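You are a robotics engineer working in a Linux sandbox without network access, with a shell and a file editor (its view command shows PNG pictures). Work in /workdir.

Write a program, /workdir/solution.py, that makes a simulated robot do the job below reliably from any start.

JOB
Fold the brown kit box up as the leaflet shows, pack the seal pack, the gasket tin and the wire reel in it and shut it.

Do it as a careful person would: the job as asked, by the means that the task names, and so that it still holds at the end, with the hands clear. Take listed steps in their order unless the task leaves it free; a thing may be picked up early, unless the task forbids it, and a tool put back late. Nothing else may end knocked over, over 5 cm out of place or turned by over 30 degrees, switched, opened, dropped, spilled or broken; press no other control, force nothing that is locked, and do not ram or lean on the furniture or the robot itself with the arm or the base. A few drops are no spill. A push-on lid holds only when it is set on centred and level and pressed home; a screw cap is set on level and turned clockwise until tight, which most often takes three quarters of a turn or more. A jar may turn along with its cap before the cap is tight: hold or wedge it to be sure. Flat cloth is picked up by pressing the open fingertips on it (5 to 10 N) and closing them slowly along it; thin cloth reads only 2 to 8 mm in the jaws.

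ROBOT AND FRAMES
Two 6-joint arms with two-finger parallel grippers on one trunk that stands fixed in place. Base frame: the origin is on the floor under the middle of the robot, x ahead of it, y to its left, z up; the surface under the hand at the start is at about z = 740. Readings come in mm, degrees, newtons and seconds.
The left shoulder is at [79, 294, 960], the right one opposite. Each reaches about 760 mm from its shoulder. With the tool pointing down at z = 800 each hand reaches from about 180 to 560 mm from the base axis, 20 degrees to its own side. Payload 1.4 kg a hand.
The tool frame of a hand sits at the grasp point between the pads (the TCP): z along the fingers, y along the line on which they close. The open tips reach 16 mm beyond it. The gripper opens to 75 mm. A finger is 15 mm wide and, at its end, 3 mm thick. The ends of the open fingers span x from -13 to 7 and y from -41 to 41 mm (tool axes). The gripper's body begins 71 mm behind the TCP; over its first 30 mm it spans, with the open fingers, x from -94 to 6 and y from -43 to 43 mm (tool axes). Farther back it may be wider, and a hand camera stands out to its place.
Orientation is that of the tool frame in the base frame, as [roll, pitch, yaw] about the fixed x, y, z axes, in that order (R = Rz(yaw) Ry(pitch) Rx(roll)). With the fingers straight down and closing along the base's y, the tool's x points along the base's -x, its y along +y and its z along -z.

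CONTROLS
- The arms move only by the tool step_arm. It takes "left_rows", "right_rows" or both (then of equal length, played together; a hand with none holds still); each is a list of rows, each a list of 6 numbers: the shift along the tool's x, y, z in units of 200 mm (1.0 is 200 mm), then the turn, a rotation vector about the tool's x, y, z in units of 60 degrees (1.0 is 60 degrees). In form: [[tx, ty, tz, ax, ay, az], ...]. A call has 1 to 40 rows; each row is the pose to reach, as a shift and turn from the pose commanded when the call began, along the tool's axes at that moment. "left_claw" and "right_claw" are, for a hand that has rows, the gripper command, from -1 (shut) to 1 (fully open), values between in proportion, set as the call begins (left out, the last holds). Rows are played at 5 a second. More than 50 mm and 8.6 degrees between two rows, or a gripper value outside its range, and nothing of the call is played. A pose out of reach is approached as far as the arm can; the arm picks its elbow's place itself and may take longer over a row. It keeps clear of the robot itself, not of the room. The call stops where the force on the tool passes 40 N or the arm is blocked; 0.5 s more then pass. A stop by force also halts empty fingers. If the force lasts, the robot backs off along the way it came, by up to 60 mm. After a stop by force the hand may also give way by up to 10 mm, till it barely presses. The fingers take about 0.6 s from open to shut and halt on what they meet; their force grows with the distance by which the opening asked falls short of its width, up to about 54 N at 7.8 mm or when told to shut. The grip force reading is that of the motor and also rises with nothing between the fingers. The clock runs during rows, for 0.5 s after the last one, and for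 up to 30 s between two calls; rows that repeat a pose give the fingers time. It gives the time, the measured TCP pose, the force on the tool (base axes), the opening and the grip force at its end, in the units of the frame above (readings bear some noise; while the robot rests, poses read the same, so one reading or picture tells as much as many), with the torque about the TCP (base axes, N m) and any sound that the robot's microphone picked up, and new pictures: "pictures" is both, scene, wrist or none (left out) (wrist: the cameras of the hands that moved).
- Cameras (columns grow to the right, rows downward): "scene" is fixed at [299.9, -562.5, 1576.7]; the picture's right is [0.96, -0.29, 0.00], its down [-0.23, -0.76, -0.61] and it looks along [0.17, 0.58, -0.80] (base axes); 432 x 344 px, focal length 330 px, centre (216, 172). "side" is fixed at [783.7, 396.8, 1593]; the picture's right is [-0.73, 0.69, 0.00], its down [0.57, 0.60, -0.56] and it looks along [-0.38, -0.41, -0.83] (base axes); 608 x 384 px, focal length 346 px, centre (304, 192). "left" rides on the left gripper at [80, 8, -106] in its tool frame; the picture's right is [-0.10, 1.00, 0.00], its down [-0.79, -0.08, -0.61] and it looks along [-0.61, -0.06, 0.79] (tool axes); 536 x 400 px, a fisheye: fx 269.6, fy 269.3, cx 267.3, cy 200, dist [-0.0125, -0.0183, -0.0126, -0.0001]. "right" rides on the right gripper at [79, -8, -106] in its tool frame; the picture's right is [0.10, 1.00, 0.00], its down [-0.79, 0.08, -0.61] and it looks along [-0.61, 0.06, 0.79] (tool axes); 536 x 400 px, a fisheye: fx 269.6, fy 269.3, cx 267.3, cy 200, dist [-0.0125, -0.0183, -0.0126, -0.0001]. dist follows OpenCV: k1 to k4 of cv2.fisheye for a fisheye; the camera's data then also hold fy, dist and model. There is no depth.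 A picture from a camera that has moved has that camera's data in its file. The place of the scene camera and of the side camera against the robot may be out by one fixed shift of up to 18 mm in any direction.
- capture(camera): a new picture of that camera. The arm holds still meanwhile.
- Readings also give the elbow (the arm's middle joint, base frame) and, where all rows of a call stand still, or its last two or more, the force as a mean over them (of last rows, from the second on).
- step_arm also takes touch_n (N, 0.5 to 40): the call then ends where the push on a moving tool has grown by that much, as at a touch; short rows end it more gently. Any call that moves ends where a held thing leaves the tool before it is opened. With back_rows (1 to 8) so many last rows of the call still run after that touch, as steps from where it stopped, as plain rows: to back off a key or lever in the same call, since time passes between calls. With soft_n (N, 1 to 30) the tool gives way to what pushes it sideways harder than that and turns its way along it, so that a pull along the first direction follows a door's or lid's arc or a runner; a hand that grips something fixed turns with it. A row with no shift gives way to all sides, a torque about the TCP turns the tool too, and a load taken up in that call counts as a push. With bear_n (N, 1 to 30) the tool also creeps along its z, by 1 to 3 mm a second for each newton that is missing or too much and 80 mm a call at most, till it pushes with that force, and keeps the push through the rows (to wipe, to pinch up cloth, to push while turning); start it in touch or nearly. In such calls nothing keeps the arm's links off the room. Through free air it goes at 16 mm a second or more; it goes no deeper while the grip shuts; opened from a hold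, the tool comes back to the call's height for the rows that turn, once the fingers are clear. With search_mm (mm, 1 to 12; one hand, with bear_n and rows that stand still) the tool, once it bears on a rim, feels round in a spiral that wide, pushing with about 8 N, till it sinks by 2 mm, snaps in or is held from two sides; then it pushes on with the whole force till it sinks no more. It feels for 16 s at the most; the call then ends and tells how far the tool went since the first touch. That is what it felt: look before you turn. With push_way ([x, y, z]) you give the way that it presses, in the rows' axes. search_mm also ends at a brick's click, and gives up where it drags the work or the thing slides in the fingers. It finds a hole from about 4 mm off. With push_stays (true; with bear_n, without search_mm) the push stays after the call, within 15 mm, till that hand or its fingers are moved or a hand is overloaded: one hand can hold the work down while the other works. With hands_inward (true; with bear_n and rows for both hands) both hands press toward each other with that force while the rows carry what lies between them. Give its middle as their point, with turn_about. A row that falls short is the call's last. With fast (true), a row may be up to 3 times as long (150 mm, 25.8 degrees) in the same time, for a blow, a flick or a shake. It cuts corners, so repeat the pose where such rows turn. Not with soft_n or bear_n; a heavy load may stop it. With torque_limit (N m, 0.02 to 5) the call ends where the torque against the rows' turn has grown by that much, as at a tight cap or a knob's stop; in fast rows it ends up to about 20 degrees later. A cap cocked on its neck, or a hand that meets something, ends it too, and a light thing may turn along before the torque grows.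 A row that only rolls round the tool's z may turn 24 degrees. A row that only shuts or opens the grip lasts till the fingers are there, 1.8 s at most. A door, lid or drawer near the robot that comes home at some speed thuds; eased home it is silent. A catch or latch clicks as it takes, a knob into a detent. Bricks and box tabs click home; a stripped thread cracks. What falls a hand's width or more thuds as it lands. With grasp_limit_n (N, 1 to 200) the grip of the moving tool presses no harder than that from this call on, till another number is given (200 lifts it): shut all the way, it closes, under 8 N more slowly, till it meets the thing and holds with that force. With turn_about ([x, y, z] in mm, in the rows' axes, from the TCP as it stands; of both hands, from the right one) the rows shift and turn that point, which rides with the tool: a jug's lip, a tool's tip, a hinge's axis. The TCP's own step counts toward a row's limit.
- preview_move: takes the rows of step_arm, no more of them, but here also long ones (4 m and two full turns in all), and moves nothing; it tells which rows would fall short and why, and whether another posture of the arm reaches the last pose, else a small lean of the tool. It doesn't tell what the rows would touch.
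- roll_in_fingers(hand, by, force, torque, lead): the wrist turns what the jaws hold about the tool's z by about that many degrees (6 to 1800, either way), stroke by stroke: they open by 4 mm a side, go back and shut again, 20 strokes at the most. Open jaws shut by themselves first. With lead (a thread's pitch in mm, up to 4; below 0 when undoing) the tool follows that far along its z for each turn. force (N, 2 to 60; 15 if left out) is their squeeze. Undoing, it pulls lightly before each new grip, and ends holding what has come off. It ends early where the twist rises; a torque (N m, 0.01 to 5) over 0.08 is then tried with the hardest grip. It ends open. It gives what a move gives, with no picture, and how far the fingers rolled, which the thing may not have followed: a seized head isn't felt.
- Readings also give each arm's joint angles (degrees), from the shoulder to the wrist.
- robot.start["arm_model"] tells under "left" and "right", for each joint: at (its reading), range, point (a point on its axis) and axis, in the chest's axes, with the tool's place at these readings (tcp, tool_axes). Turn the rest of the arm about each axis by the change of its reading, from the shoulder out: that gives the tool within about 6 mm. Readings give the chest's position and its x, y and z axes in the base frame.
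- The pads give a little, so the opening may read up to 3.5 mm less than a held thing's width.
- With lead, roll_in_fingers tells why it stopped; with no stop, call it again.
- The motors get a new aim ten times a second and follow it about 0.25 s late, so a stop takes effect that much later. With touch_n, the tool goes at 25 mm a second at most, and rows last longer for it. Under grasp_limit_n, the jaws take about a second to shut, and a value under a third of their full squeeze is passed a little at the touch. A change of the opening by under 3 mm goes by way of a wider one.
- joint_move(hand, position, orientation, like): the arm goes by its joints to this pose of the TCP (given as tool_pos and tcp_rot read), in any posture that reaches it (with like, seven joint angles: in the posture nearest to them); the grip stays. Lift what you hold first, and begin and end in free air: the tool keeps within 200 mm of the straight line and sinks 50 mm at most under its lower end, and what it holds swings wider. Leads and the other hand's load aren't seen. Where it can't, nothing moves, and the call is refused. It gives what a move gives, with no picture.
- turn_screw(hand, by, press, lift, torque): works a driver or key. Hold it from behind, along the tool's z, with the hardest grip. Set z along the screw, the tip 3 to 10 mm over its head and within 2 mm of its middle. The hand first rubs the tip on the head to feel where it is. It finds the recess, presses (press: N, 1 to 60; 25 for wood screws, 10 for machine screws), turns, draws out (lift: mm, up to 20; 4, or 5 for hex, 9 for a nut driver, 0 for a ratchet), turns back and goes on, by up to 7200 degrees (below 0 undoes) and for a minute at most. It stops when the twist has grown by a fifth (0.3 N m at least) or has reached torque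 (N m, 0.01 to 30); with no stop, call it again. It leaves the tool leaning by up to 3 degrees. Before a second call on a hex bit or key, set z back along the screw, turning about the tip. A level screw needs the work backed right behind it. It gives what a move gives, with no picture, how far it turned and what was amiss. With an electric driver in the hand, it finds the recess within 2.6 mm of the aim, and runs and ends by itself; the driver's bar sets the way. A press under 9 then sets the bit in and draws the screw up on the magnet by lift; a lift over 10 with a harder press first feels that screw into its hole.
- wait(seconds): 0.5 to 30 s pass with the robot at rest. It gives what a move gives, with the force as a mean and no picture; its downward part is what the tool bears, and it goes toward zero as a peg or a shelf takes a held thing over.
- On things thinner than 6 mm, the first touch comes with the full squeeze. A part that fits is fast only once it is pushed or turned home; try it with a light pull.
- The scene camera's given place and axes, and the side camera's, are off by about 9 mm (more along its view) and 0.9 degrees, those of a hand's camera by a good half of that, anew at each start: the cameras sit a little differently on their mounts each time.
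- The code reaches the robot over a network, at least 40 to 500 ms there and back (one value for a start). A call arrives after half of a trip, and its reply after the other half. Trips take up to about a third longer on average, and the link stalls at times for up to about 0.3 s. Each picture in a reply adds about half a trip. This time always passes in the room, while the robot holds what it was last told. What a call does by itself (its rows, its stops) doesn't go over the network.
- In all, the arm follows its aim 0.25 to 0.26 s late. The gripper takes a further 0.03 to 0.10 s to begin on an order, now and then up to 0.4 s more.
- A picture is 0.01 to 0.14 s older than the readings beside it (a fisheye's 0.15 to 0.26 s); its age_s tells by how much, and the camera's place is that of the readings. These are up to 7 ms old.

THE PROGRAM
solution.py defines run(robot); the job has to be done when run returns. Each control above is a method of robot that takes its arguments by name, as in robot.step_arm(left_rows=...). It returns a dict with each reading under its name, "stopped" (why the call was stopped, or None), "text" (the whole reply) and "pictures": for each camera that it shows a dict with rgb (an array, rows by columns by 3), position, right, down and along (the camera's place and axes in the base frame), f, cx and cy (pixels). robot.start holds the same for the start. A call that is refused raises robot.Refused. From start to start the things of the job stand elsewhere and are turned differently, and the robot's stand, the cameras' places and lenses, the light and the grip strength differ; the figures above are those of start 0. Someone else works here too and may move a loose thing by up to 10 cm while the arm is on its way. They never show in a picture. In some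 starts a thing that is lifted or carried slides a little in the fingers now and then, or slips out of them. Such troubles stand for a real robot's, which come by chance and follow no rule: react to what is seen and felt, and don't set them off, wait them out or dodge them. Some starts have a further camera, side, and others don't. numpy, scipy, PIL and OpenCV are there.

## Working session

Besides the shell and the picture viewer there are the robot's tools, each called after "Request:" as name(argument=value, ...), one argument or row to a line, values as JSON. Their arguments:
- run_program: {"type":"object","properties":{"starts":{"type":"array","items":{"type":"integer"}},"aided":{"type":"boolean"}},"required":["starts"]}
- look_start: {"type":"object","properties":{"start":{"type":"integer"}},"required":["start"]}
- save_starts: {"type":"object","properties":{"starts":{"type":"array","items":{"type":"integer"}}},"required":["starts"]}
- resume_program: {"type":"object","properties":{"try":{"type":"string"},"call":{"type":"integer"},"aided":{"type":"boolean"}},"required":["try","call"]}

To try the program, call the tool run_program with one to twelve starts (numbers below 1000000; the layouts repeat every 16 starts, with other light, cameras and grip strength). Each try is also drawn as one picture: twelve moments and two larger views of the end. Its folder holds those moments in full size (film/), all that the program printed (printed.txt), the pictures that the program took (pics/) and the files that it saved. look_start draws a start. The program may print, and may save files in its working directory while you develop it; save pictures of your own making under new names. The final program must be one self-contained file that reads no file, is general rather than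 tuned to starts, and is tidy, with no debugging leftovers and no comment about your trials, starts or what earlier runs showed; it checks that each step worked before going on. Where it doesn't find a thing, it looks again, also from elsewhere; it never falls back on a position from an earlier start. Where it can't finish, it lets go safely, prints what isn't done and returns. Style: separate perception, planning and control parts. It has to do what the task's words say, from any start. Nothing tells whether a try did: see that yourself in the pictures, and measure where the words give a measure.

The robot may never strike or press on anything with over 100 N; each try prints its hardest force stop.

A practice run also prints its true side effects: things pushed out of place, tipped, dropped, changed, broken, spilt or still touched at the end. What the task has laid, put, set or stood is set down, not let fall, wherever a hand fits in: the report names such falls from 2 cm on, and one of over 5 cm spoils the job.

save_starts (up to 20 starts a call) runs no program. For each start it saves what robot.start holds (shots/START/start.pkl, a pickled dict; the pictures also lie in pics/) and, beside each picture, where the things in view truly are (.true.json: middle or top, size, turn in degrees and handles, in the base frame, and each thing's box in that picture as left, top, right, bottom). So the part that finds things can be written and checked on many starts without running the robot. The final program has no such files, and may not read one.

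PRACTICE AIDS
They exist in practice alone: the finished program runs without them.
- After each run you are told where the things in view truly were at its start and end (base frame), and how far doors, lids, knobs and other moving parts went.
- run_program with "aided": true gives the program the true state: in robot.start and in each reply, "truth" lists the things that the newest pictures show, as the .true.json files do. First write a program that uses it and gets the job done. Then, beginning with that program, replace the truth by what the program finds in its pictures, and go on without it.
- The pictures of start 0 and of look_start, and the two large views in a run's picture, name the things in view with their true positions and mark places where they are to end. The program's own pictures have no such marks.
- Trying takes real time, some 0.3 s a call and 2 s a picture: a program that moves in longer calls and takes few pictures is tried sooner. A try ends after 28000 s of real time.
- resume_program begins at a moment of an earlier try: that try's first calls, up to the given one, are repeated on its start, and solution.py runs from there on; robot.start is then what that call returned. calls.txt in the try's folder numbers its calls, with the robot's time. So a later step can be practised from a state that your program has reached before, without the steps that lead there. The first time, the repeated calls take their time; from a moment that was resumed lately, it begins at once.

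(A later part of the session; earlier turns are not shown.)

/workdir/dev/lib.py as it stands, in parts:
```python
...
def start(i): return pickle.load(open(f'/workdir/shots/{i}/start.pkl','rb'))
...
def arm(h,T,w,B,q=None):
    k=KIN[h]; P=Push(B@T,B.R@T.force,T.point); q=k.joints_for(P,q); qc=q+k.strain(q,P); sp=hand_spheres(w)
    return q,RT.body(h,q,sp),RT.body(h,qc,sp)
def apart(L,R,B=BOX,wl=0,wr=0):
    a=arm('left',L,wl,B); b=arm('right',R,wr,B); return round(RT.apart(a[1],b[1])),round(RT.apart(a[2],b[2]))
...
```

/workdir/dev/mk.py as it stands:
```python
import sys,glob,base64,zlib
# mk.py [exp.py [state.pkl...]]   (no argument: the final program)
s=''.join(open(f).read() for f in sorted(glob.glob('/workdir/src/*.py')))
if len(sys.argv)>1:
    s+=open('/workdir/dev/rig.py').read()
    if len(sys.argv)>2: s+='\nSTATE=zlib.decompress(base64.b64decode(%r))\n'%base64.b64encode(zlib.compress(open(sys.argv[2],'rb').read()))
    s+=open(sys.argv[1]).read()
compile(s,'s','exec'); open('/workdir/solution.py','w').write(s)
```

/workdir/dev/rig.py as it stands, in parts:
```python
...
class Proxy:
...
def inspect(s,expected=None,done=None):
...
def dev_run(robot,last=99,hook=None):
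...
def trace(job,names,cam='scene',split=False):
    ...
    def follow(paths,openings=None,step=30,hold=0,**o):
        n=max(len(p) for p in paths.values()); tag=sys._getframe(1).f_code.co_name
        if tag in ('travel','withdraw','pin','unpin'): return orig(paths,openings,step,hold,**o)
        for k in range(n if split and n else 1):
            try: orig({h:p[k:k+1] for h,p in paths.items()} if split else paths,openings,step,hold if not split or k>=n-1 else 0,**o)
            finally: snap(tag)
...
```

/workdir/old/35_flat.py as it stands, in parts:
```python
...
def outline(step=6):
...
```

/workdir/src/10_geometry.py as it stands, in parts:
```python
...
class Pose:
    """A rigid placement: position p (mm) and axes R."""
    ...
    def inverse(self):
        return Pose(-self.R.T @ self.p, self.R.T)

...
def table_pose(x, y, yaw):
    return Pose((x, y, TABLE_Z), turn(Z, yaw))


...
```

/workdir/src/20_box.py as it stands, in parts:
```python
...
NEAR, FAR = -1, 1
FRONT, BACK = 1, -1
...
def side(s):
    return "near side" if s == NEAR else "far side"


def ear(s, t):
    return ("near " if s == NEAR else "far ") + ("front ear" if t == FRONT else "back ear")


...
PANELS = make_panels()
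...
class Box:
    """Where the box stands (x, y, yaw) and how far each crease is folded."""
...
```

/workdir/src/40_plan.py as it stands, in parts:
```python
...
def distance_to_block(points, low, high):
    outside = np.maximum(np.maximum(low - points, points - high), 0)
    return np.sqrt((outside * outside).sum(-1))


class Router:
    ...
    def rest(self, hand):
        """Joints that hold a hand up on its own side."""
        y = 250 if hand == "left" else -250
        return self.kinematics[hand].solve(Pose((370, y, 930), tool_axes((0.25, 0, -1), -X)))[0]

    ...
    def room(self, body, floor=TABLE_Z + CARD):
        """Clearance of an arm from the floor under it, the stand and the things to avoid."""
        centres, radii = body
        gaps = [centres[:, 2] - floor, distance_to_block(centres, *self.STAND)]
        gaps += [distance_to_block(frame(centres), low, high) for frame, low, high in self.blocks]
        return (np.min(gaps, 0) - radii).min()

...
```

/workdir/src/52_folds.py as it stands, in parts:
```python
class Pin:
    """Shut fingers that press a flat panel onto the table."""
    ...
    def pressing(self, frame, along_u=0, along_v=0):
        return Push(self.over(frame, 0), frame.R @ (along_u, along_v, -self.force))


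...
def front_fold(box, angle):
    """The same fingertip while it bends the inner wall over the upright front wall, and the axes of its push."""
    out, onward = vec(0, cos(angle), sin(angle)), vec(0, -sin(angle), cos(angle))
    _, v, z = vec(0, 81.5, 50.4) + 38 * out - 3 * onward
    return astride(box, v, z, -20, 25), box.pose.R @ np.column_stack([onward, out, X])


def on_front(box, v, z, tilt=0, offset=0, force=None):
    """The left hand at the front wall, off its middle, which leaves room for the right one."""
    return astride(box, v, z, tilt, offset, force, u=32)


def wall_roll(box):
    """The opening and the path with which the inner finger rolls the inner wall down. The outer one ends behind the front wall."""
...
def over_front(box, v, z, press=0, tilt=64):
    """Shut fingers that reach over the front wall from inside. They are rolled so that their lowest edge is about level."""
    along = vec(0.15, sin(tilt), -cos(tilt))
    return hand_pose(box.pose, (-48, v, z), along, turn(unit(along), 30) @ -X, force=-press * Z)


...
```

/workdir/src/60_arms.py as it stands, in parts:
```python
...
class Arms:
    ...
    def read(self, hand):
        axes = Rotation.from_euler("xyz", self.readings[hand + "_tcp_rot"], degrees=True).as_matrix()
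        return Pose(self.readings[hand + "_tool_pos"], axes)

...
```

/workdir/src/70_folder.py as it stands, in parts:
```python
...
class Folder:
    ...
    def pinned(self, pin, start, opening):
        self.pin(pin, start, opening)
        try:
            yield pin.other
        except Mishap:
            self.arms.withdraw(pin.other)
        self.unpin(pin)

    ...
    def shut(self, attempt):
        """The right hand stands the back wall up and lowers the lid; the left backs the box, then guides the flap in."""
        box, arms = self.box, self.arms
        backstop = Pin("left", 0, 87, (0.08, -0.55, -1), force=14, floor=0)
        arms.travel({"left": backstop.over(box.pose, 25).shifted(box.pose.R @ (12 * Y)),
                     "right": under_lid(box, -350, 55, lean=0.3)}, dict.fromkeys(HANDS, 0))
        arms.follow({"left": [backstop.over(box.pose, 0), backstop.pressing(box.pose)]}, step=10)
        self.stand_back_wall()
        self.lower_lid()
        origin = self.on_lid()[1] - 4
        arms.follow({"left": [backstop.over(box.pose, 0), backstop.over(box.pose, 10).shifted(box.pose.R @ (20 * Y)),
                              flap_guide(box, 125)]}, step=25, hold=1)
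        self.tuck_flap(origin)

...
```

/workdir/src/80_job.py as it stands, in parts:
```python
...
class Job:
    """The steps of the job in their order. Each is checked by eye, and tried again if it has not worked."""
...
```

```bash
cd /workdir; for r in runs/068_start{4,18,27}; do echo "--- $r"; grep -E "nW=" $r/dev.txt | head -1 | cut -c1-120; sed -n '/== 12/,$p' $r/dev.txt | grep -v "== " | sed -e 's/stand_back_wall/SB/; s/lower_lid/LL/; s/tuck_flap/TF/; s/  */ /g; s/\. / /g; s/\.\]/]/g' | cut -c1-160; done; echo; sed -n '/== 2/,/== 3/p' runs/068_start18/dev.txt | cut -c1-330
```

```text
--- runs/068_start4
[326] t933 n2 q0.75 at 417,25,-3.7 err -6.7,-18.5,-3.7 BW=26/nan LID=26/24 nW=86/85
 T10 [427] shut LID20 FL52 nW85 d [0 0 0] z0 [-336 90] L [ 3 92 2] w0 F[-2 1 16] R [ -0 -348 56] w0 F[-1 0 0]
 T11 [429] SB BW22 LID26 FL52 nW85 fW93 d [0 0 0] z0 [-175 115] L [ 3 92 2] w0 F[-2 0 17] R [ -0 -187 81] w0 F[ 0 -1 0]
 T12 [431] SB BW33 LID30 nW85 fW93 d [0 7 0] z0 [-120 87] L [ 3 92 2] w0 F[-1 2 16] R [ -1 -132 53] w0 F[ 0 -2 0]
 T13 [433] SB BW46 LID39 nW85 fW93 d [0 7 0] z1 [-107 90] L [ 3 92 2] w0 F[-1 1 15] R [ -0 -119 56] w26 F[ 0 -2 -0]
 T14 [435] SB BW58 LID46 nW85 fW93 d [1 7 1] z4 [-90 90] L [ 3 92 2] w0 F[-1 0 16] R [ 0 -102 56] w50 F[-1 -2 1]
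 T15 [437] SB BW84 LID42 nW85 fW93 d [0 7 0] z0 [-60 89] L [ 3 92 2] w0 F[-1 1 16] R [ -1 -72 55] w50 F[-1 -3 1]
 T16 [439] SB BW85 LID41 nW85 fW93 d [0 7 0] z0 [-57 90] L [ 3 92 2] w0 F[-1 1 17] R [ -1 -69 56] w61 F[ 2 -3 -1]
 T17 [441] SB BW84 LID42 nW85 fW93 d [-1 7 -1] z1 [-54 92] L [ 3 92 2] w0 F[-1 2 15] R [ -4 -67 59] w72 F[-0 -1 -1]
 T18 [443] LL BW90 LID65 FL52 nW87 d [-1 7 -1] z0 [-26 74] L [ 3 92 2] w0 F[-1 2 14] R [ -5 -55 52] w72 F[-0 -6 5]
 T19 [446] LL BW90 LID65 FL52 nW87 d [-1 7 -1] z0 [-27 74] L [ 3 92 2] w0 F[-0 1 17] R [ -5 -57 53] w72 F[-1 -2 3]
 T20 [448] shut BW90 LID67 FL50 nW87 d [-1 7 -1] z0 [-27 72] L [ -1 128 64] w0 F[0 1 0] R [ -5 -56 51] w72 F[-0 -2 1]
 T21 [450] TF BW90 LID67 FL69 nW87 d [-1 9 -1] z0 [-24 72] L [-3 94 62] w0 F[ 1 4 -2] R [ -5 -54 51] w72 F[-1 -5 6]
 T22 [452] TF BW90 LID63 FL103 nW87 d [-1 11 -1] z0 [-24 76] L [-3 74 61] w0 F[ 0 3 -2] R [ -5 -53 55] w72 F[ 1 -4 4]
 T23 [454] TF BW90 LID62 FL110 fW93 d [ 0 15 -1] z0 [-21 73] L [-2 72 61] w0 F[ 1 2 -2] R [ -4 -53 57] w72 F[-1 -5 10]
 T24 [456] TF BW90 LID66 FL112 fW93 d [ 0 15 -1] z0 [-20 70] L [-2 73 61] w0 F[-0 3 -3] R [ -4 -52 53] w72 F[ 1 -4 11]
 T25 [458] TF BW86 LID80 FL110 nW87 d [ 0 13 -1] z0 [-24 60] L [-3 73 62] w0 F[-1 2 -2] R [ -6 -57 44] w72 F[0 1 8]
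 T26 [460] TF BW89 LID93 FL87 nW88 d [ 0 13 -1] z0 [-21 46] L [ -1 110 87] w0 F[-0 -0 -0] R [ -5 -56 36] w72 F[ 1 -3 8]
 T27 [462] TF BW89 LID93 FL87 nW88 d [ 0 13 -1] z0 [-21 46] L [ -1 110 87] w0 F[ 2 -0 0] R [ -5 -56 39] w72 F[-0 -2 8]
 T28 [464] TF BW88 LID94 FL86 fW92 d [ 0 13 -1] z0 [-50 137] L [ -1 110 87] w0 F[-1 -1 0] R [ -1 -85 128] w72 F[-0 0 -1]
[469] t1301 n2 q0.66 at 418,37,-4.6 err -6.0,-20.3,-2.6 BW=90/88 LID=86/94 FL=73/86 nBE=86/91 fBE=86/91
--- runs/068_start18
[343] t882 n2 q0.77 at 438,14,1.5 err -1.8,-12.4,-2.5 BW=24/nan LID=25/24 nW=72/71
 # 448 ['the right forearm leant on something, up to 5 N']
 GAP 448 right [9.2 1.1]
 # 449 ['the right forearm leant on something, up to 5 N']
 T15 [449] shut LID20 FL53 nW91 fW89 d [0 0 0] z0 [-334 96] L [-2 92 1] w0 F[-2 0 14] R [ 2 -346 63] w0 F[-1 1 1]
 # 451 ['the right forearm leant on something, up to 9 N']
 T16 [451] SB BW20 LID27 FL53 nW91 fW89 d [0 1 0] z0 [-175 111] L [-2 93 1] w0 F[-1 1 15] R [ -1 -188 77] w0 F[ 1 -1 -2]
 T17 [453] SB BW32 LID30 nW91 fW89 d [-1 8 0] z0 [-122 86] L [-2 93 1] w0 F[-2 2 16] R [ -1 -134 52] w0 F[ 1 -1 -2]
 T18 [455] SB BW45 LID42 nW91 fW89 d [0 8 0] z0 [-108 88] L [-2 93 1] w0 F[-2 2 16] R [ -0 -120 54] w26 F[ 1 -2 -0]
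 T19 [457] SB BW59 LID49 nW91 fW89 d [0 8 0] z2 [-89 87] L [-2 93 1] w0 F[-1 3 16] R [ -0 -102 53] w50 F[ 0 -3 -1]
 T20 [459] SB BW84 LID44 nW91 fW89 d [0 8 0] z0 [-59 88] L [-2 93 1] w0 F[-2 3 16] R [ -1 -71 54] w50 F[ 1 -3 1]
 T21 [461] SB BW87 LID42 nW91 fW89 d [-1 8 -1] z0 [-55 88] L [-2 93 1] w0 F[-1 2 16] R [ -3 -68 54] w61 F[ 1 -2 -1]
 T22 [463] SB BW86 LID41 nW91 fW89 d [-1 8 -1] z1 [-52 91] L [-2 93 1] w0 F[-1 2 17] R [ -4 -65 57] w72 F[ 1 -2 -1]
 T23 [465] LL BW90 LID65 FL53 nW91 d [-2 8 -1] z0 [-26 76] L [-2 93 1] w0 F[-1 2 15] R [ -7 -54 54] w72 F[-2 -6 4]
 T24 [468] LL BW90 LID65 FL53 nW91 d [-2 7 -1] z0 [-27 76] L [-2 92 1] w0 F[-2 2 15] R [ -6 -56 54] w72 F[-0 -4 4]
 T25 [470] shut BW90 LID69 FL51 nW91 d [-2 8 -1] z0 [-25 73] L [ -1 129 63] w0 F[ 1 0 -1] R [ -6 -54 52] w72 F[-1 -0 2]
 T26 [472] TF BW90 LID68 FL75 nW91 d [-1 9 -1] z0 [-23 73] L [ 0 93 63] w0 F[-1 3 -2] R [ -5 -52 53] w72 F[ 0 -3 4]
 T27 [474] TF BW90 LID65 FL105 nW91 d [-1 11 -1] z0 [-22 76] L [ 0 74 61] w0 F[-2 4 -2] R [ -5 -52 55] w72 F[ 1 -4 5]
 T28 [476] TF BW90 LID66 FL109 fW89 d [-1 12 -1] z0 [-21 74] L [-0 73 63] w0 F[-0 3 -3] R [ -5 -53 57] w72 F[ 0 -5 8]
 T29 [478] TF BW90 LID69 FL112 fW89 d [-1 12 -1] z0 [-20 70] L [-1 72 63] w0 F[ 1 4 -2] R [ -5 -52 54] w72 F[-1 -4 10]
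 T30 [480] TF BW86 LID81 FL110 nW91 d [-1 12 -1] z0 [-23 63] L [-1 74 62] w0 F[ 0 4 -3] R [ -6 -55 47] w72 F[-0 -2 11]
 T31 [482] TF BW86 LID83 FL107 nW91 d [-1 12 -1] z0 [-23 60] L [-2 75 62] w0 F[ 0 4 -5] R [ -7 -55 44] w72 F[ 0 -2 13]
 T32 [484] TF BW90 LID92 FL88 nW90 d [-4 9 -1] z0 [-22 49] L [ 0 111 87] w0 F[ 0 0 -1] R [ -9 -56 39] w73 F[-0 -2 10]
 T33 [486] TF BW90 LID92 FL88 nW90 d [-4 9 -1] z0 [-21 49] L [ 0 111 87] w0 F[ 1 -0 -0] R [ -9 -57 41] w72 F[-2 -2 10]
 T34 [488] TF BW88 LID95 FL85 d [-4 9 -1] z0 [-50 137] L [ 0 111 87] w0 F[0 1 0] R [ -1 -85 128] w72 F[ 2 2 -0]
[493] t1226 n2 q0.66 at 439,23,2.1 err 0.5,-13.1,-1.9 BW=91/88 LID=85/95 FL=72/85 nBE=86/91
--- runs/068_start27
[320] t780 n2 q0.76 at 420,15,-0.6 err -1.0,-5.7,-1.6 BW=23/nan LID=26/23 nW=90/89
 T10 [408] shut LID21 FL53 nW89 d [0 0 0] z0 [-337 88] L [ 1 91 1] w0 F[ 0 1 16] R [ -0 -349 54] w0 F[-1 1 1]
 T11 [410] SB BW21 LID27 FL53 nW89 fW90 d [0 0 0] z0 [-175 112] L [ 1 91 1] w0 F[ 0 -0 15] R [ 1 -187 78] w0 F[ 1 -1 -1]
 T12 [412] SB BW33 LID31 nW89 fW90 d [1 7 0] z0 [-121 88] L [ 1 91 1] w0 F[-0 0 16] R [ -1 -133 54] w0 F[ 1 -1 0]
 T13 [414] SB BW46 LID41 nW89 fW90 d [1 7 0] z1 [-108 89] L [ 1 91 1] w0 F[ 0 0 16] R [ -0 -119 55] w26 F[ 1 -2 -0]
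 T14 [416] SB BW59 LID48 nW89 fW90 d [2 7 1] z4 [-89 91] L [ 1 91 1] w0 F[-0 1 16] R [ 1 -100 57] w50 F[ 1 -2 -1]
 T15 [418] SB BW87 LID37 nW89 fW90 d [2 7 1] z0 [-59 91] L [ 1 91 1] w0 F[-0 -0 16] R [ -0 -71 57] w50 F[-0 -2 2]
 T16 [420] SB BW87 LID38 nW89 fW90 d [2 7 1] z0 [-56 90] L [ 1 91 1] w0 F[ 0 -0 16] R [ -0 -69 56] w61 F[ 0 -4 0]
 T17 [422] SB BW86 LID40 nW89 fW90 d [0 7 0] z1 [-54 92] L [ 1 91 1] w0 F[ 1 2 14] R [ -3 -66 58] w72 F[ 0 -2 -1]
 T18 [424] LL BW90 LID64 FL53 nW89 d [0 7 0] z0 [-26 78] L [ 1 91 1] w0 F[-0 2 15] R [ -6 -54 56] w72 F[-0 -6 5]
 T19 [427] LL BW90 LID64 FL52 nW89 d [0 7 0] z0 [-26 77] L [ 1 91 1] w0 F[-1 1 16] R [ -6 -55 56] w72 F[-3 -4 4]
 T20 [429] shut BW90 LID67 FL51 nW89 d [0 7 0] z0 [-25 76] L [ -3 127 60] w0 F[ 0 0 -0] R [ -5 -54 55] w72 F[-1 -1 1]
 T21 [431] TF BW90 LID67 FL70 nW89 d [0 9 0] z0 [-22 76] L [-2 94 61] w0 F[-1 3 -2] R [ -5 -52 55] w72 F[-1 -6 6]
 T22 [433] TF BW90 LID63 FL102 nW89 d [ 1 12 0] z0 [-21 79] L [-2 76 60] w0 F[-2 4 -2] R [ -4 -50 59] w72 F[ 0 -4 4]
 T23 [435] TF BW90 LID65 FL110 nW89 d [ 2 15 0] z0 [-17 76] L [-2 74 61] w0 F[ 0 2 -3] R [ -3 -49 58] w72 F[-2 -4 9]
 T24 [437] TF BW90 LID68 FL111 nW89 d [ 2 15 0] z0 [-17 73] L [-2 75 61] w0 F[ 1 4 -2] R [ -3 -49 56] w72 F[-1 -4 10]
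 T25 [439] TF BW86 LID80 FL109 nW89 d [ 2 15 0] z0 [-20 64] L [-3 76 61] w0 F[ 1 2 -4] R [ -3 -52 48] w72 F[ 0 -3 11]
 T26 [441] TF BW86 LID83 FL105 nW89 d [ 2 15 0] z0 [-21 61] L [-4 78 60] w0 F[ 0 3 -4] R [ -3 -53 45] w72 F[ 0 -2 12]
 T27 [443] TF BW89 LID94 FL87 nW89 d [ 0 10 1] z0 [-24 49] L [ 1 62 71] w0 F[ 1 -1 0] R [ -6 -57 34] w72 F[ 0 -0 14]
 T28 [445] TF BW90 LID92 FL88 nW89 d [ 0 10 1] z0 [-21 51] L [ -2 109 87] w0 F[ 2 -1 0] R [ -5 -56 41] w72 F[ 0 -3 11]
 T29 [447] TF BW90 LID92 FL88 nW89 d [ 0 10 1] z0 [-21 51] L [ -2 109 88] w0 F[ 1 -1 -1] R [ -4 -56 43] w72 F[-1 -2 11]
 T30 [449] TF BW88 LID95 FL85 fW90 d [ 0 11 1] z0 [-49 135] L [ -2 109 88] w0 F[-0 1 -0] R [ -1 -85 127] w72 F[-0 0 -0]
[454] t1073 n2 q0.65 at 420,24,-0.5 err -0.3,-7.7,-1.5 BW=86/88 LID=88/95 FL=73/85 nBE=84/90 fBE=86/90

== 2 lay the blank ready call 15 real 138
[29] t78 n4 q0.85 at 415,8,-7.5 err 3.3,-7.5,-1.5 
[40] t99 n2 q0.87 at 424,6,-2.5 err 4.2,-8.1,-1.5 
calib [6, 10] misfit 0.76
== 3 crease the sides call 55 real 302
```

```bash
cd /workdir; python3 - <<'E'
import glob,re
for f in sorted(glob.glob('runs/06[0148]_start*/dev.txt'))+sorted(glob.glob('runs/05[5-9]_start*/dev.txt')):
    L=open(f).read().split('\n'); prev=None; out=[]; step=''; rest={}
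    for l in L:
        if l.startswith('=='): step=l.split()[1]
        m=re.search(r' at (-?\d+),(-?\d+),(-?[\d.]+)',l)
        if m:
            p=[float(x) for x in m.groups()]
            if prev and max(abs(p[0]-prev[0]),abs(p[1]-prev[1]))>32 and step!='2': out.append((step,[round(a-b) for a,b in zip(p,prev)]))
            prev=p
            for k in ('nS','fS') if step=='4' else ('nW','fW') if step=='9' else ():
                q=re.search(k+r'=\d+/(\d+)',l)
                if q: rest[k]=q.group(1)
            if step=='9': rest['x']=p[0]
    n7=sum(1 for l in open(f).read().split('== 7')[-1].split('== 8')[0].split('\n') if l.startswith('[')) if '== 7' in open(f).read() else 0
    print(f.split('/')[1],rest,'lock tries',n7,out)
E
```

```text
060_start0 {'fS': '79', 'nS': '80', 'nW': '86', 'x': 472.0, 'fW': '86'} lock tries 2 []
060_start11 {'fS': '79', 'nS': '75'} lock tries 3 [('4', [36, -3, -1])]
060_start12 {'fS': '79', 'nS': '80', 'nW': '86', 'x': 415.0, 'fW': '85'} lock tries 2 []
060_start2 {'fS': '79', 'nS': '80'} lock tries 3 []
060_start3 {'fS': '79', 'nS': '79'} lock tries 3 []
060_start5 {'fS': '79', 'nS': '79'} lock tries 3 []
061_start1 {'fS': '79', 'nS': '79', 'nW': '92', 'x': 391.0, 'fW': '94'} lock tries 4 [('7', [-41, 27, 0]), ('12', [12, -36, 3])]
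061_start10 {'fS': '79', 'nS': '79', 'nW': '84', 'x': 433.0, 'fW': '92'} lock tries 2 []
061_start15 {'fS': '79', 'nS': '80', 'nW': '92', 'x': 319.0, 'fW': '93'} lock tries 3 [('4', [44, -15, 2]), ('7', [-109, 59, -5]), ('12', [14, 65, 5])]
061_start4 {'fS': '80', 'nS': '80', 'nW': '90', 'x': 428.0, 'fW': '92'} lock tries 1 []
061_start6 {'fS': '79', 'nS': '77', 'nW': '91', 'x': 382.0, 'fW': '93'} lock tries 2 [('7', [-40, 19, -3]), ('12', [6, -33, 1]), ('12', [4, -33, 2]), ('12', [110, 139, -18])]
061_start7 {'fS': '79', 'nS': '79', 'nW': '92', 'x': 433.0, 'fW': '91'} lock tries 2 []
061_start8 {'fS': '79', 'nS': '80', 'nW': '91', 'x': 433.0, 'fW': '93'} lock tries 2 []
061_start9 {'fS': '79', 'nS': '79', 'nW': '88', 'x': 430.0, 'fW': '93'} lock tries 2 [('12', [-1, -33, -1])]
064_start1 {'fS': '79', 'nS': '79', 'nW': '88', 'x': 457.0, 'fW': '91'} lock tries 2 []
064_start13 {'fS': '79', 'nS': '80', 'nW': '91', 'x': 406.0, 'fW': '92'} lock tries 1 []
064_start14 {'fS': '79', 'nS': '79', 'nW': '91', 'x': 452.0, 'fW': '92'} lock tries 2 []
064_start15 {'fS': '80', 'nS': '80', 'nW': '92', 'x': 410.0, 'fW': '92'} lock tries 1 [('4', [42, -14, 2])]
064_start4 {'fS': '80', 'nS': '80', 'nW': '91', 'x': 416.0, 'fW': '0'} lock tries 1 []
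064_start6 {'fS': '79', 'nS': '79', 'x': 411.0, 'nW': '89', 'fW': '92'} lock tries 1 []
064_start7 {'fS': '79', 'nS': '79', 'nW': '92', 'x': 435.0, 'fW': '92'} lock tries 1 []
064_start9 {'fS': '79', 'nS': '80', 'nW': '91', 'x': 425.0, 'fW': '92'} lock tries 1 []
068_start16 {'fS': '79', 'nS': '78', 'nW': '91', 'x': 455.0, 'fW': '93'} lock tries 1 []
068_start18 {'fS': '79', 'nS': '77', 'nW': '91', 'x': 437.0, 'fW': '89'} lock tries 3 []
068_start19 {'fS': '79', 'nS': '79', 'nW': '90', 'x': 429.0, 'fW': '92'} lock tries 1 []
068_start21 {'fS': '79', 'nS': '78', 'nW': '90', 'x': 468.0, 'fW': '93'} lock tries 1 []
068_start24 {'fS': '79', 'nS': '80', 'nW': '84', 'x': 393.0, 'fW': '91'} lock tries 4 [('12', [-7, 94, 0])]
068_start26 {'fS': '78', 'nS': '78', 'nW': '90', 'x': 455.0, 'fW': '89'} lock tries 1 []
068_start27 {'fS': '79', 'nS': '79', 'nW': '89', 'x': 420.0, 'fW': '90'} lock tries 1 []
068_start28 {'fS': '79', 'nS': '77'} lock tries 5 [('7', [5, -46, -1])]
068_start4 {'fS': '79', 'nS': '80', 'nW': '85', 'x': 417.0, 'fW': '93'} lock tries 1 []
055_start1 {} lock tries 0 []
055_start11 {} lock tries 0 []
055_start12 {} lock tries 0 []
055_start6 {} lock tries 0 []
056_start1 {'fS': '79', 'nS': '79', 'nW': '88', 'x': 454.0, 'fW': '80'} lock tries 1 []
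056_start11 {'fS': '78', 'nS': '80'} lock tries 0 []
056_start12 {'fS': '79', 'nS': '79', 'nW': '88', 'x': 416.0, 'fW': '81'} lock tries 1 []
057_start0 {'fS': '79', 'nS': '80', 'nW': '86', 'x': 469.0, 'fW': '80'} lock tries 1 [('12', [11, 83, -2]), ('12', [11, 81, -3]), ('12', [13, 83, -3])]
057_start11 {'fS': '79', 'nS': '77'} lock tries 3 []
057_start12 {'fS': '79', 'nS': '79'} lock tries 3 []
057_start2 {'fS': '79', 'nS': '80', 'nW': '86', 'x': 418.0, 'fW': '80'} lock tries 1 []
057_start3 {'fS': '79', 'nS': '79'} lock tries 3 []
057_start5 {'fS': '79', 'nS': '78'} lock tries 3 []
059_start12 {} lock tries 3 []
```

```bash
cd /workdir; sed -i 's/f"{AB\[n\]}{T\[n\]:.0f}" for n in names if n in T),.d./f"{AB[n]}{T[n]:.{DIGITS[0]}f}" for n in names if n in T),"d"/' dev/rig.py; sed -i 's/^TR=\[\]/TR=[]; DIGITS=[0]/' dev/rig.py; grep -n DIGITS dev/rig.py | cut -c1-150
cat > dev/e.py <<'E'
NAMES=['front wall','wall top','inner wall','near front ear','near side','far front ear','far side']
def run(robot):
    DIGITS[0]=1
    def exp(job):
        F=job.folder; A=job.arms; S=job.scene
        S.inspect({'front wall':S.box['front wall']})
        trace(job,NAMES,'side' if 'side' in robot.start.get('pictures',{}) else 'scene',split=True)
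        box=S.box; pin=Pin("right", 0, -35, (0.1, 0.62, -1), force=20)
        opening,path=wall_roll(box)
        with F.pinned(pin,path[0],opening) as hand:
            A.follow({hand:path[1:]},step=8,hold=1)
    steps=Job.steps
    Job.steps=lambda s: steps(s)[:7]+[('exp',lambda: exp(s))]
    dev_run(robot)
E
python3 dev/mk.py dev/e.py runs/068_start28/state_7.pkl; sed -n 243,245p runs/068_start28/calls.txt | cut -c1-100
```

```text
107:TR=[]; DIGITS=[0]
113:        say(f'  T{len(TR)-1} [{c}] {tag}',' '.join(f"{AB[n]}{T[n]:.{DIGITS[0]}f}" for n in names if n in T),"d",xyy(r.box())-first[0],'z%.0f'%(r.t
243 614.9 s capture
244 622.2 s step_arm
245 625.7 s step_arm
```

Request:
resume_program(
  try="068_start28",
  call=243,
  aided=true,
)

```text
start 28: the program ran to its end; ended at 672 s after 26 calls; force stops 0; side effects: none; picture: runs/069_start28/film.png
truly, at the start (base frame, mm): brown kit box middle [424.0, 27.0, 741.0], turned -175.0 degrees; seal pack middle [353.0, 302.0, 750.0], turned 137.0 degrees; brown kit box inside top [425.0, 25.0, 743.0], turned -175.0 degrees; gasket tin middle [560.0, 323.0, 749.0], turned 17.0 degrees; wire reel middle [328.0, -396.0, 749.0], turned -145.0 degrees; brown kit box right back ear middle [322.0, -88.0, 741.0], turned to 0.0 degrees (shut 90.0, open 0.0); brown kit box inner wall middle [411.0, 188.0, 741.0], turned to 0.0 degrees (shut 90.0, open 0.0); brown kit box wall top middle [414.0, 160.0, 741.0], turned to -0.0 degrees (shut 90.0, open 0.0); brown kit box right front ear middle [305.0, 125.0, 741.0], turned to -0.0 degrees (shut 90.0, open 0.0); brown kit box front wall middle [416.0, 133.0, 741.0], turned to -0.0 degrees (shut 90.0, open 0.0); brown kit box right side middle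 [314.0, 18.0, 741.0], turned to 0.0 degrees (shut 90.0, open 0.0); brown kit box back wall middle [433.0, -79.0, 741.0], turned to -0.0 degrees (shut 90.0, open 0.0); brown kit box right lid wing middle [341.0, -191.0, 741.0], turned to 0.0 degrees (shut 90.0, open 0.0); brown kit box lid middle [441.0, -180.0, 741.0], turned to 0.0 degrees (shut 90.0, open 0.0); brown kit box left front ear middle [526.0, 143.0, 741.0], turned to -0.0 degrees (shut 90.0, open 0.0); brown kit box left back ear middle [544.0, -70.0, 741.0], turned to 0.0 degrees (shut 90.0, open 0.0)
truly, at the end (base frame, mm): brown kit box middle [433.0, 17.0, 741.0], turned -179.0 degrees; seal pack middle [353.0, 302.0, 750.0], turned 137.0 degrees; brown kit box inside top [433.0, 15.0, 743.0], turned -179.0 degrees; gasket tin middle [560.0, 323.0, 749.0], turned 17.0 degrees; wire reel middle [328.0, -396.0, 749.0], turned -145.0 degrees; brown kit box left front ear middle [494.0, 97.0, 771.0], turned to 86.4 degrees (shut 90.0, open 0.0); brown kit box front wall middle [432.0, 123.0, 742.0], turned to 0.0 degrees (shut 90.0, open 0.0); brown kit box wall top middle [432.0, 151.0, 742.0], turned to 0.1 degrees (shut 90.0, open 0.0); brown kit box back wall middle [434.0, -90.0, 741.0], turned to -0.0 degrees (shut 90.0, open 0.0); brown kit box left back ear middle [498.0, -63.0, 770.0], turned to 85.7 degrees (shut 90.0, open 0.0); brown kit box inner wall middle [432.0, 178.0, 742.0], turned to -0.2 degrees (shut 90.0, open 0.0); brown kit box left side middle [524.0, 17.0, 766.0], turned to 80.4 degrees (shut 90.0, open 0.0); brown kit box right side middle [328.0, 15.0, 757.0], turned to 39.4 degrees (shut 90.0, open 0.0); brown kit box right back ear middle [329.0, -90.0, 757.0], turned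 to -1.2 degrees (shut 90.0, open 0.0); brown kit box right front ear middle [326.0, 123.0, 757.0], turned to -1.0 degrees (shut 90.0, open 0.0); brown kit box lid middle [436.0, -188.0, 761.0], turned to 14.6 degrees (shut 90.0, open 0.0)
truly, parts that move: brown kit box right back ear turns from 90 (shut) to 0 (open) degrees: 0 at the start, -2.8 to 0.6 on the way, -1.2 at the end; brown kit box inner wall turns from 90 (shut) to 0 (open) degrees: 0 at the start, -0.2 to 0 on the way, -0.2 at the end; brown kit box wall top turns from 90 (shut) to 0 (open) degrees: -0 at the start, -0 to 0.4 on the way, 0.1 at the end; brown kit box right front ear turns from 90 (shut) to 0 (open) degrees: -0 at the start, -3.1 to 1.3 on the way, -1 at the end; brown kit box front wall turns from 90 (shut) to 0 (open) degrees: -0 at the start, -0.1 to 2.3 on the way, 0 at the end; brown kit box right side turns from 90 (shut) to 0 (open) degrees: 0 at the start, 0 to 86.3 on the way, 39.4 at the end; brown kit box back wall turns from 90 (shut) to 0 (open) degrees: -0 at the start, -1.9 to 13 on the way, -0 at the end; brown kit box right lid wing turns from 90 (shut) to 0 (open) degrees: 0 at the start, 0 to 0 on the way, -0 at the end
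reached 8
```

```bash
cd /workdir; cat > /tmp/t.py <<'E'
exec(open('/workdir/dev/lib.py').read())
def gap(h,T,w,B,ang,name):
    q,b,bc=arm(h,T,w,B); box=Box(dict(ang,x=B.p[0],y=B.p[1])); P=PANELS[name]
    d=distance_to_block(box.panels[name].inverse()(b[0]),P.outline.min(0)-1.5*Z,P.outline.max(0)+1.5*Z)-b[1]; k=d.argmin()
    return round(d[k]),k,B.inverse()(b[0][k]).round()
B=table_pose(420,15,0); O=Box({}); O.pose=Pose()
for S in (79,90):
  ang={side(NEAR):S,side(FAR):S,ear(FAR,BACK):89,ear(NEAR,BACK):89}
  for v,l in ((-35,.62),(-25,.6),(-15,.62),(-25,.5),(-15,.55),(-5,.62)):
    for u in (0,-20):
      pin=Pin("right",u,v,(0.1,l,-1),force=20)
      print(S,'pin',u,v,l,gap('right',pin.pressing(Pose()),0,B,ang,ear(FAR,BACK)),gap('right',pin.pressing(Pose()),0,B,ang,ear(NEAR,BACK))[0],gap('right',pin.pressing(Pose()),0,B,ang,side(FAR))[0],
        [apart(T,pin.pressing(Pose()),B,w) for w,T in ((52,on_front(O,36,40,0,-26,(0,-5))),(52,on_front(O,37,53,-6,-26,(0,-5))),(9,on_front(O,78,14)))])
for T in (over_front(O,10,72,tilt=52),over_front(O,55,74),over_front(O,88,70),over_front(O,88,57,15)):
    print([gap('right',T,0,B,ang,n) for n in (ear(FAR,BACK),ear(NEAR,BACK),side(NEAR))],[apart(on_front(O,78,14),T,B,w) for w in (9,46,75)])
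E
python3 /tmp/t.py; for r in runs/06[48]_start*; do echo $r $(sed -n '/== 5/,/== 9/p' $r/dev.txt | grep -oE "== [0-9]|fBE=[0-9]+/[0-9]+|BW=[0-9]+/[0-9a-z]+" | tr '\n' ' '); done
```

```text
79 pin 0 -35 0.62 (-6, np.int64(37), array([ 41., -75.,  53.])) 28 15 [(60, 97), (72, 108), (79, 113)]
79 pin -20 -35 0.62 (1, np.int64(18), array([ 40., -90.,  69.])) 9 29 [(61, 97), (73, 107), (80, 112)]
79 pin 0 -25 0.6 (-3, np.int64(19), array([ 40., -78.,  69.])) 27 13 [(49, 84), (61, 95), (68, 100)]
79 pin -20 -25 0.6 (-1, np.int64(18), array([ 40., -79.,  70.])) 8 28 [(49, 84), (61, 94), (69, 99)]
79 pin 0 -15 0.62 (0, np.int64(19), array([ 40., -69.,  68.])) 28 12 [(40, 76), (53, 87), (59, 92)]
79 pin -20 -15 0.62 (0, np.int64(18), array([ 40., -70.,  69.])) 10 27 [(41, 76), (54, 86), (61, 91)]
79 pin 0 -25 0.5 (2, np.int64(19), array([ 40., -73.,  73.])) 28 17 [(40, 70), (52, 81), (60, 85)]
79 pin -20 -25 0.5 (3, np.int64(18), array([ 40., -74.,  74.])) 10 30 [(41, 70), (53, 80), (61, 85)]
79 pin 0 -15 0.55 (4, np.int64(19), array([ 40., -66.,  71.])) 29 15 [(35, 67), (47, 78), (54, 83)]
79 pin -20 -15 0.55 (5, np.int64(18), array([ 40., -67.,  72.])) 12 29 [(36, 67), (48, 77), (55, 82)]
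79 pin 0 -5 0.62 (1, np.int64(3), array([ 38., -84.,  78.])) 27 12 [(31, 66), (44, 77), (49, 82)]
79 pin -20 -5 0.62 (6, np.int64(0), array([ 53., -86.,  81.])) 9 27 [(31, 66), (44, 76), (51, 81)]
90 pin 0 -35 0.62 (-3, np.int64(36), array([ 31., -74.,  53.])) 21 11 [(60, 97), (72, 108), (79, 113)]
90 pin -20 -35 0.62 (1, np.int64(37), array([ 21., -75.,  53.])) 2 22 [(61, 97), (73, 107), (80, 112)]
90 pin 0 -25 0.6 (6, np.int64(37), array([ 41., -64.,  54.])) 21 9 [(49, 84), (61, 95), (68, 100)]
90 pin -20 -25 0.6 (8, np.int64(37), array([ 21., -64.,  54.])) 7 20 [(49, 84), (61, 94), (69, 99)]
90 pin 0 -15 0.62 (8, np.int64(19), array([ 40., -69.,  68.])) 22 8 [(40, 76), (53, 87), (59, 92)]
90 pin -20 -15 0.62 (9, np.int64(18), array([ 40., -70.,  69.])) 9 19 [(41, 76), (54, 86), (61, 91)]
90 pin 0 -25 0.5 (10, np.int64(37), array([ 41., -60.,  57.])) 23 13 [(40, 70), (52, 81), (60, 85)]
90 pin -20 -25 0.5 (12, np.int64(37), array([ 21., -60.,  57.])) 11 23 [(41, 70), (53, 80), (61, 85)]
90 pin 0 -15 0.55 (12, np.int64(19), array([ 40., -66.,  71.])) 24 11 [(35, 67), (47, 78), (54, 83)]
90 pin -20 -15 0.55 (13, np.int64(18), array([ 40., -67.,  72.])) 12 21 [(36, 67), (48, 77), (55, 82)]
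90 pin 0 -5 0.62 (11, np.int64(3), array([ 38., -84.,  78.])) 23 8 [(31, 66), (44, 77), (49, 82)]
90 pin -20 -5 0.62 (13, np.int64(3), array([ 18., -84.,  78.])) 11 19 [(31, 66), (44, 76), (51, 81)]
[(31, np.int64(17), array([  9., -94.,  85.])), (35, np.int64(18), array([ -8., -85.,  91.])), (38, np.int64(22), array([-50.,   7.,  72.]))] [(71, 71), (68, 68), (60, 60)]
[(20, np.int64(0), array([ -7., -72.,  63.])), (9, np.int64(0), array([ -7., -72.,  63.])), (25, np.int64(6), array([-67., -48.,  91.]))] [(43, 43), (43, 43), (38, 38)]
[(35, np.int64(0), array([ -7., -39.,  59.])), (27, np.int64(0), array([ -7., -39.,  59.])), (22, np.int64(6), array([-67., -15.,  87.]))] [(28, 28), (27, 27), (15, 15)]
[(34, np.int64(0), array([ -7., -39.,  46.])), (26, np.int64(0), array([ -7., -39.,  46.])), (11, np.int64(6), array([-67., -15.,  74.]))] [(36, 86), (30, 84), (19, 71)]
runs/064_start1 == 5 fBE=87/87 == 6 == 7 fBE=87/81 fBE=86/80 == 8 BW=28/28 == 9
runs/064_start13 == 5 fBE=88/88 == 6 == 7 == 8 BW=31/29 == 9
runs/064_start14 == 5 fBE=88/88 == 6 == 7 fBE=87/83 == 8 BW=27/27 == 9
runs/064_start15 == 5 fBE=86/87 == 6 == 7 == 8 BW=26/26 == 9
runs/064_start4 == 5 fBE=88/88 == 6 == 7 fBE=89/82 == 8 BW=31/34 == 9
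runs/064_start6 == 5 fBE=87/87 == 6 == 7 == 8 BW=28/26 == 9
runs/064_start7 == 5 fBE=89/88 == 6 == 7 == 8 BW=27/26 == 9
runs/064_start9 == 5 fBE=89/89 == 6 == 7 fBE=89/83 == 8 BW=29/27 == 9
runs/068_start16 == 5 fBE=87/87 == 6 == 7 fBE=86/83 == 8 BW=24/23 == 9
runs/068_start18 == 5 fBE=89/89 == 6 == 7 == 8 BW=28/27 == 9
runs/068_start19 == 5 fBE=87/88 == 6 == 7 == 8 BW=29/30 == 9
runs/068_start21 == 5 fBE=89/88 == 6 == 7 fBE=89/84 == 8 BW=28/28 == 9
runs/068_start24 == 5 fBE=88/89 == 6 == 7 fBE=81/75 fBE=80/75 == 8 BW=11/8 == 9
runs/068_start26 == 5 fBE=86/86 == 6 == 7 == 8 BW=27/26 == 9
runs/068_start27 == 5 fBE=88/88 == 6 == 7 == 8 BW=27/27 == 9
runs/068_start28 == 5 fBE=89/89 == 6 == 7 fBE=88/76 fBE=87/75 fBE=87/75 fBE=87/75
runs/068_start4 == 5 fBE=87/87 == 6 == 7 fBE=87/82 == 8 BW=28/28 == 9
```

```bash
cd /workdir; cat dev/dry.py dev/dry2.py dev/ed.py; cat >> /tmp/t.py <<'E'
print()
ang={side(NEAR):79,side(FAR):79,ear(FAR,BACK):89,ear(NEAR,BACK):89}
for u,v,l,a in ((-20,-25,.6,.1),(-15,-22,.45,.1),(-15,-15,.5,.1),(-15,-10,.5,.1),(-15,-10,.45,.1),(-15,-20,.4,.1),(-15,-12,.5,0),(-15,-30,.4,.1),(-20,-35,.35,.1),(-15,-20,.5,0.2),(-10,-20,.5,-0.05)):
    pin=Pin("right",u,v,(a,l,-1),force=20); P=pin.pressing(Pose())
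    print(u,v,l,a,[gap('right',P,0,B,ang,n)[0] for n in (ear(FAR,BACK),ear(NEAR,BACK),side(FAR))],'roll',[apart(T,P,B,w) for w,T in ((52,on_front(O,36,40,0,-26,(0,-5))),)],
      'raise',[apart(front_fold(O,g)[0],P,B,50) for g in (170,190)],room('right',P,0,B))
E
python3 /tmp/t.py | tail -11
```

```text
exec(open('/workdir/dev/lib.py').read())
import inspect as _i
class DryRobot:
    def __init__(s,i): s.start=start(i)
STAT={}
def note(**k):
    f=[x.function for x in _i.stack(0) if x.filename.endswith(('70_folder.py','75_packer.py','67_scene.py')) and x.function not in('pin','pinned','pinch','release','unpin','__enter__')]
    d=STAT.setdefault((f[-1] if f else '?')+TAG[0],{})
    ln=[x.lineno for x in _i.stack(0) if f and x.function==f[-1]]
    for n,v in k.items(): d[n]=min(d.get(n,(1e9,)),(v,ln[0] if ln else 0,str(KK[0])))
TAG=['']; KK=[0]
class DryArms(Arms):
    def __init__(s,r):
        Arms.__init__(s,r); s.q={h:Arms.joints(s,h) for h in HANDS}; s.qc=dict(s.q); s.w={h:75 for h in HANDS}; s.t=0
    def joints(s,h): return s.q[h]
    def opening(s,h): return s.w[h]
    def wait(s,t): s.t+=t
    def check(s,**more):
        b={h:s.router.body(h,s.q[h],hand_spheres(s.w[h])) for h in HANDS}; c={h:s.router.body(h,s.qc[h],hand_spheres(s.w[h])) for h in HANDS}
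        big={h:(b[h][0][b[h][1]>12],b[h][1][b[h][1]>12]) for h in HANDS}
        lf=s.router.blocks[-1]
        note(apart=min(s.router.apart(b['left'],b['right']),s.router.apart(c['left'],c['right'])),stand=min((distance_to_block(x[0],*Router.STAND)-x[1]).min() for x in b.values()),
             table=min((x[0][:,2]-740-x[1]).min() for x in big.values()),leaf=min((distance_to_block(lf[0](x[0]),*lf[1:])-x[1]).min() for x in b.values()),**more); return b
    def follow(s,paths,openings=None,step=30,hold=0,**o):
        for h,w in (openings or {}).items(): s.w[h]=max(w,2.6) if 'grasp_limit_n' not in o else max(w,40)
        for k in range(max(len(p) for p in paths.values())):
            KK[0]=k
            for h,p in paths.items():
                if k<len(p):
                    K=s.kinematics[h]; q=K.joints_for(p[k],s.q[h]); j=np.abs(q-s.q[h]).max(); s.q[h]=q; s.qc[h]=q+K.strain(q,p[k]); T=K.true_pose(q)
                    note(mm=-np.linalg.norm(T(TIP)-p[k](TIP)),deg=-T.gap(p[k])[1],twist=-abs(to_rotvec(T.R.T@p[k].R)[2]),jump=-j)
            s.check()
    def travel(s,goals,openings=None,hold=1):
        KK[0]='goal'; want=goals; goals={h:s.router.rest(h) if p is None else s.kinematics[h].joints_for(p) for h,p in goals.items()}
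        sp={h:np.vstack([hand_spheres(max(s.w[h],(openings or {}).get(h,0))),s.loads[h]]) for h in HANDS}; plan=s.router.plan(s.q,goals,sp); s.w.update(openings or {})
        for h,p in want.items():
            if p: T=s.kinematics[h].true_pose(goals[h]); note(mm=-np.linalg.norm(T(TIP)-p(TIP)),deg=-T.gap(p)[1])
        for k in range(len(plan['left'])):
            KK[0]=f't{k}/{len(plan["left"])}'; s.q={h:plan[h][k] for h in HANDS}; s.qc=dict(s.q); b=s.check(); note(trav=min(s.router.room(b[h]) for h in goals))
class T0:
    edge=(190,0); foot=(700,0); near_limit=Table.near_limit; far_limit=Table.far_limit; clutter=Region(np.zeros(Region.GRID.shape[:2])); not_bare=Region(Region.GRID[...,0]<220)
def dry_job(i,x,y,yaw=0,foot=(700,0),**ang):
    job=Job.__new__(Job); job.arms=A=DryArms(DryRobot(i)); job.scene=S=Scene(A); job.folder=Folder(A,S); job.packer=Packer(A,S)
    S.table=T0(); S.table.foot=foot; S.update(Box(dict(x=x,y=y,yaw=yaw,**ang))); STAT.clear()
    def ins(expected=None,done=None):
        S.update(S.box.changed(expected or {})); TAG[0]=''; A.travel(box_views(S.box)[0],dict.fromkeys(HANDS,75))
    S.inspect=ins; return job
def report():
    for k,d in STAT.items():
        lim=dict(apart=30,stand=10,table=4,leaf=8,mm=-2,deg=-6,twist=-4,jump=-45,trav=3); bad={n:f'{v[0]:.0f}@{v[1]}:{v[2]}' for n,v in d.items() if v[0]<lim[n]}
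        if bad: print('  ',k,bad)
exec(open('/workdir/dev/dry.py').read())
def dry_from(run,state='state_3',kin=None):
    j=rd(run,state)[0]; i=int(run.split('start')[1])%16
    job=dry_job(i,0,0); A=job.arms; S=job.scene
    for h in HANDS:
        src=(rd(kin[h],state)[0] if kin else j).arms.kinematics[h]; K=A.kinematics[h]; K.errors,K.mount,K.tool_in_camera=src.errors,src.mount,src.tool_in_camera
    S.table=j.scene.table; S.places=j.scene.places; S.update(j.scene.box); A.clicks=0
    job.folder.press_tabs_=job.folder.press_tabs
    def pt(): job.folder.press_tabs_(); A.clicks=2
    job.folder.press_tabs=pt
    return job
def dry_all(job,ks=(3,4,5,6,7,8,9,10,12)):
    A=job.arms; S=job.scene; o=A.opening
    for k in ks:
        A.opening=(lambda h: min(o(h),9) if A.w[h]<=40 else o(h)) if k==7 else o
        if k==4: job.drag_to=lambda g: S.update(S.box.changed(dict(x=g.p[0],y=g.p[1],yaw=0)))
        try: job.steps()[k][1]()
        except Failed as e: print('failed',k,e)
    report()
def sub(p,a,b,n=1):
    p='/workdir/'+p; s=open(p).read(); assert s.count(a)>=1,(p,a); open(p,'w').write(s.replace(a,b) if n==0 else s.replace(a,b,n))
def between(p,a,b,new):
    p='/workdir/'+p; s=open(p).read(); i=s.index(a); j=s.index(b,i) if b else len(s); open(p,'w').write(s[:i]+new+s[j:])
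-20 -25 0.6 0.1 [-1, 8, 28] roll [(49, 84)] raise [(34, 69), (33, 66)] (50, 59, 0)
-15 -22 0.45 0.1 [8, 17, 28] roll [(33, 60)] raise [(19, 46), (20, 45)] (55, 64, 0)
-15 -15 0.5 0.1 [8, 18, 27] roll [(31, 60)] raise [(16, 46), (17, 45)] (53, 64, 0)
-15 -10 0.5 0.1 [12, 17, 27] roll [(26, 55)] raise [(11, 41), (12, 40)] (53, 64, 0)
-15 -10 0.45 0.1 [15, 19, 28] roll [(21, 47)] raise [(8, 33), (8, 33)] (55, 64, 0)
-15 -20 0.4 0.1 [12, 20, 30] roll [(27, 50)] raise [(13, 36), (13, 35)] (57, 64, 0)
-15 -12 0.5 0 [6, 24, 17] roll [(26, 53)] raise [(11, 48), (12, 43)] (53, 81, 0)
-15 -30 0.4 0.1 [8, 16, 30] roll [(36, 60)] raise [(22, 46), (23, 46)] (57, 64, 0)
-20 -35 0.35 0.1 [9, 12, 35] roll [(37, 57)] raise [(23, 41), (24, 42)] (59, 60, 0)
-15 -20 0.5 0.2 [8, 10, 36] roll [(38, 69)] raise [(23, 51), (23, 51)] (53, 48, 0)
-10 -20 0.5 -0.05 [2, 30, 8] roll [(34, 59)] raise [(18, 56), (20, 48)] (50, 95, 0)
```

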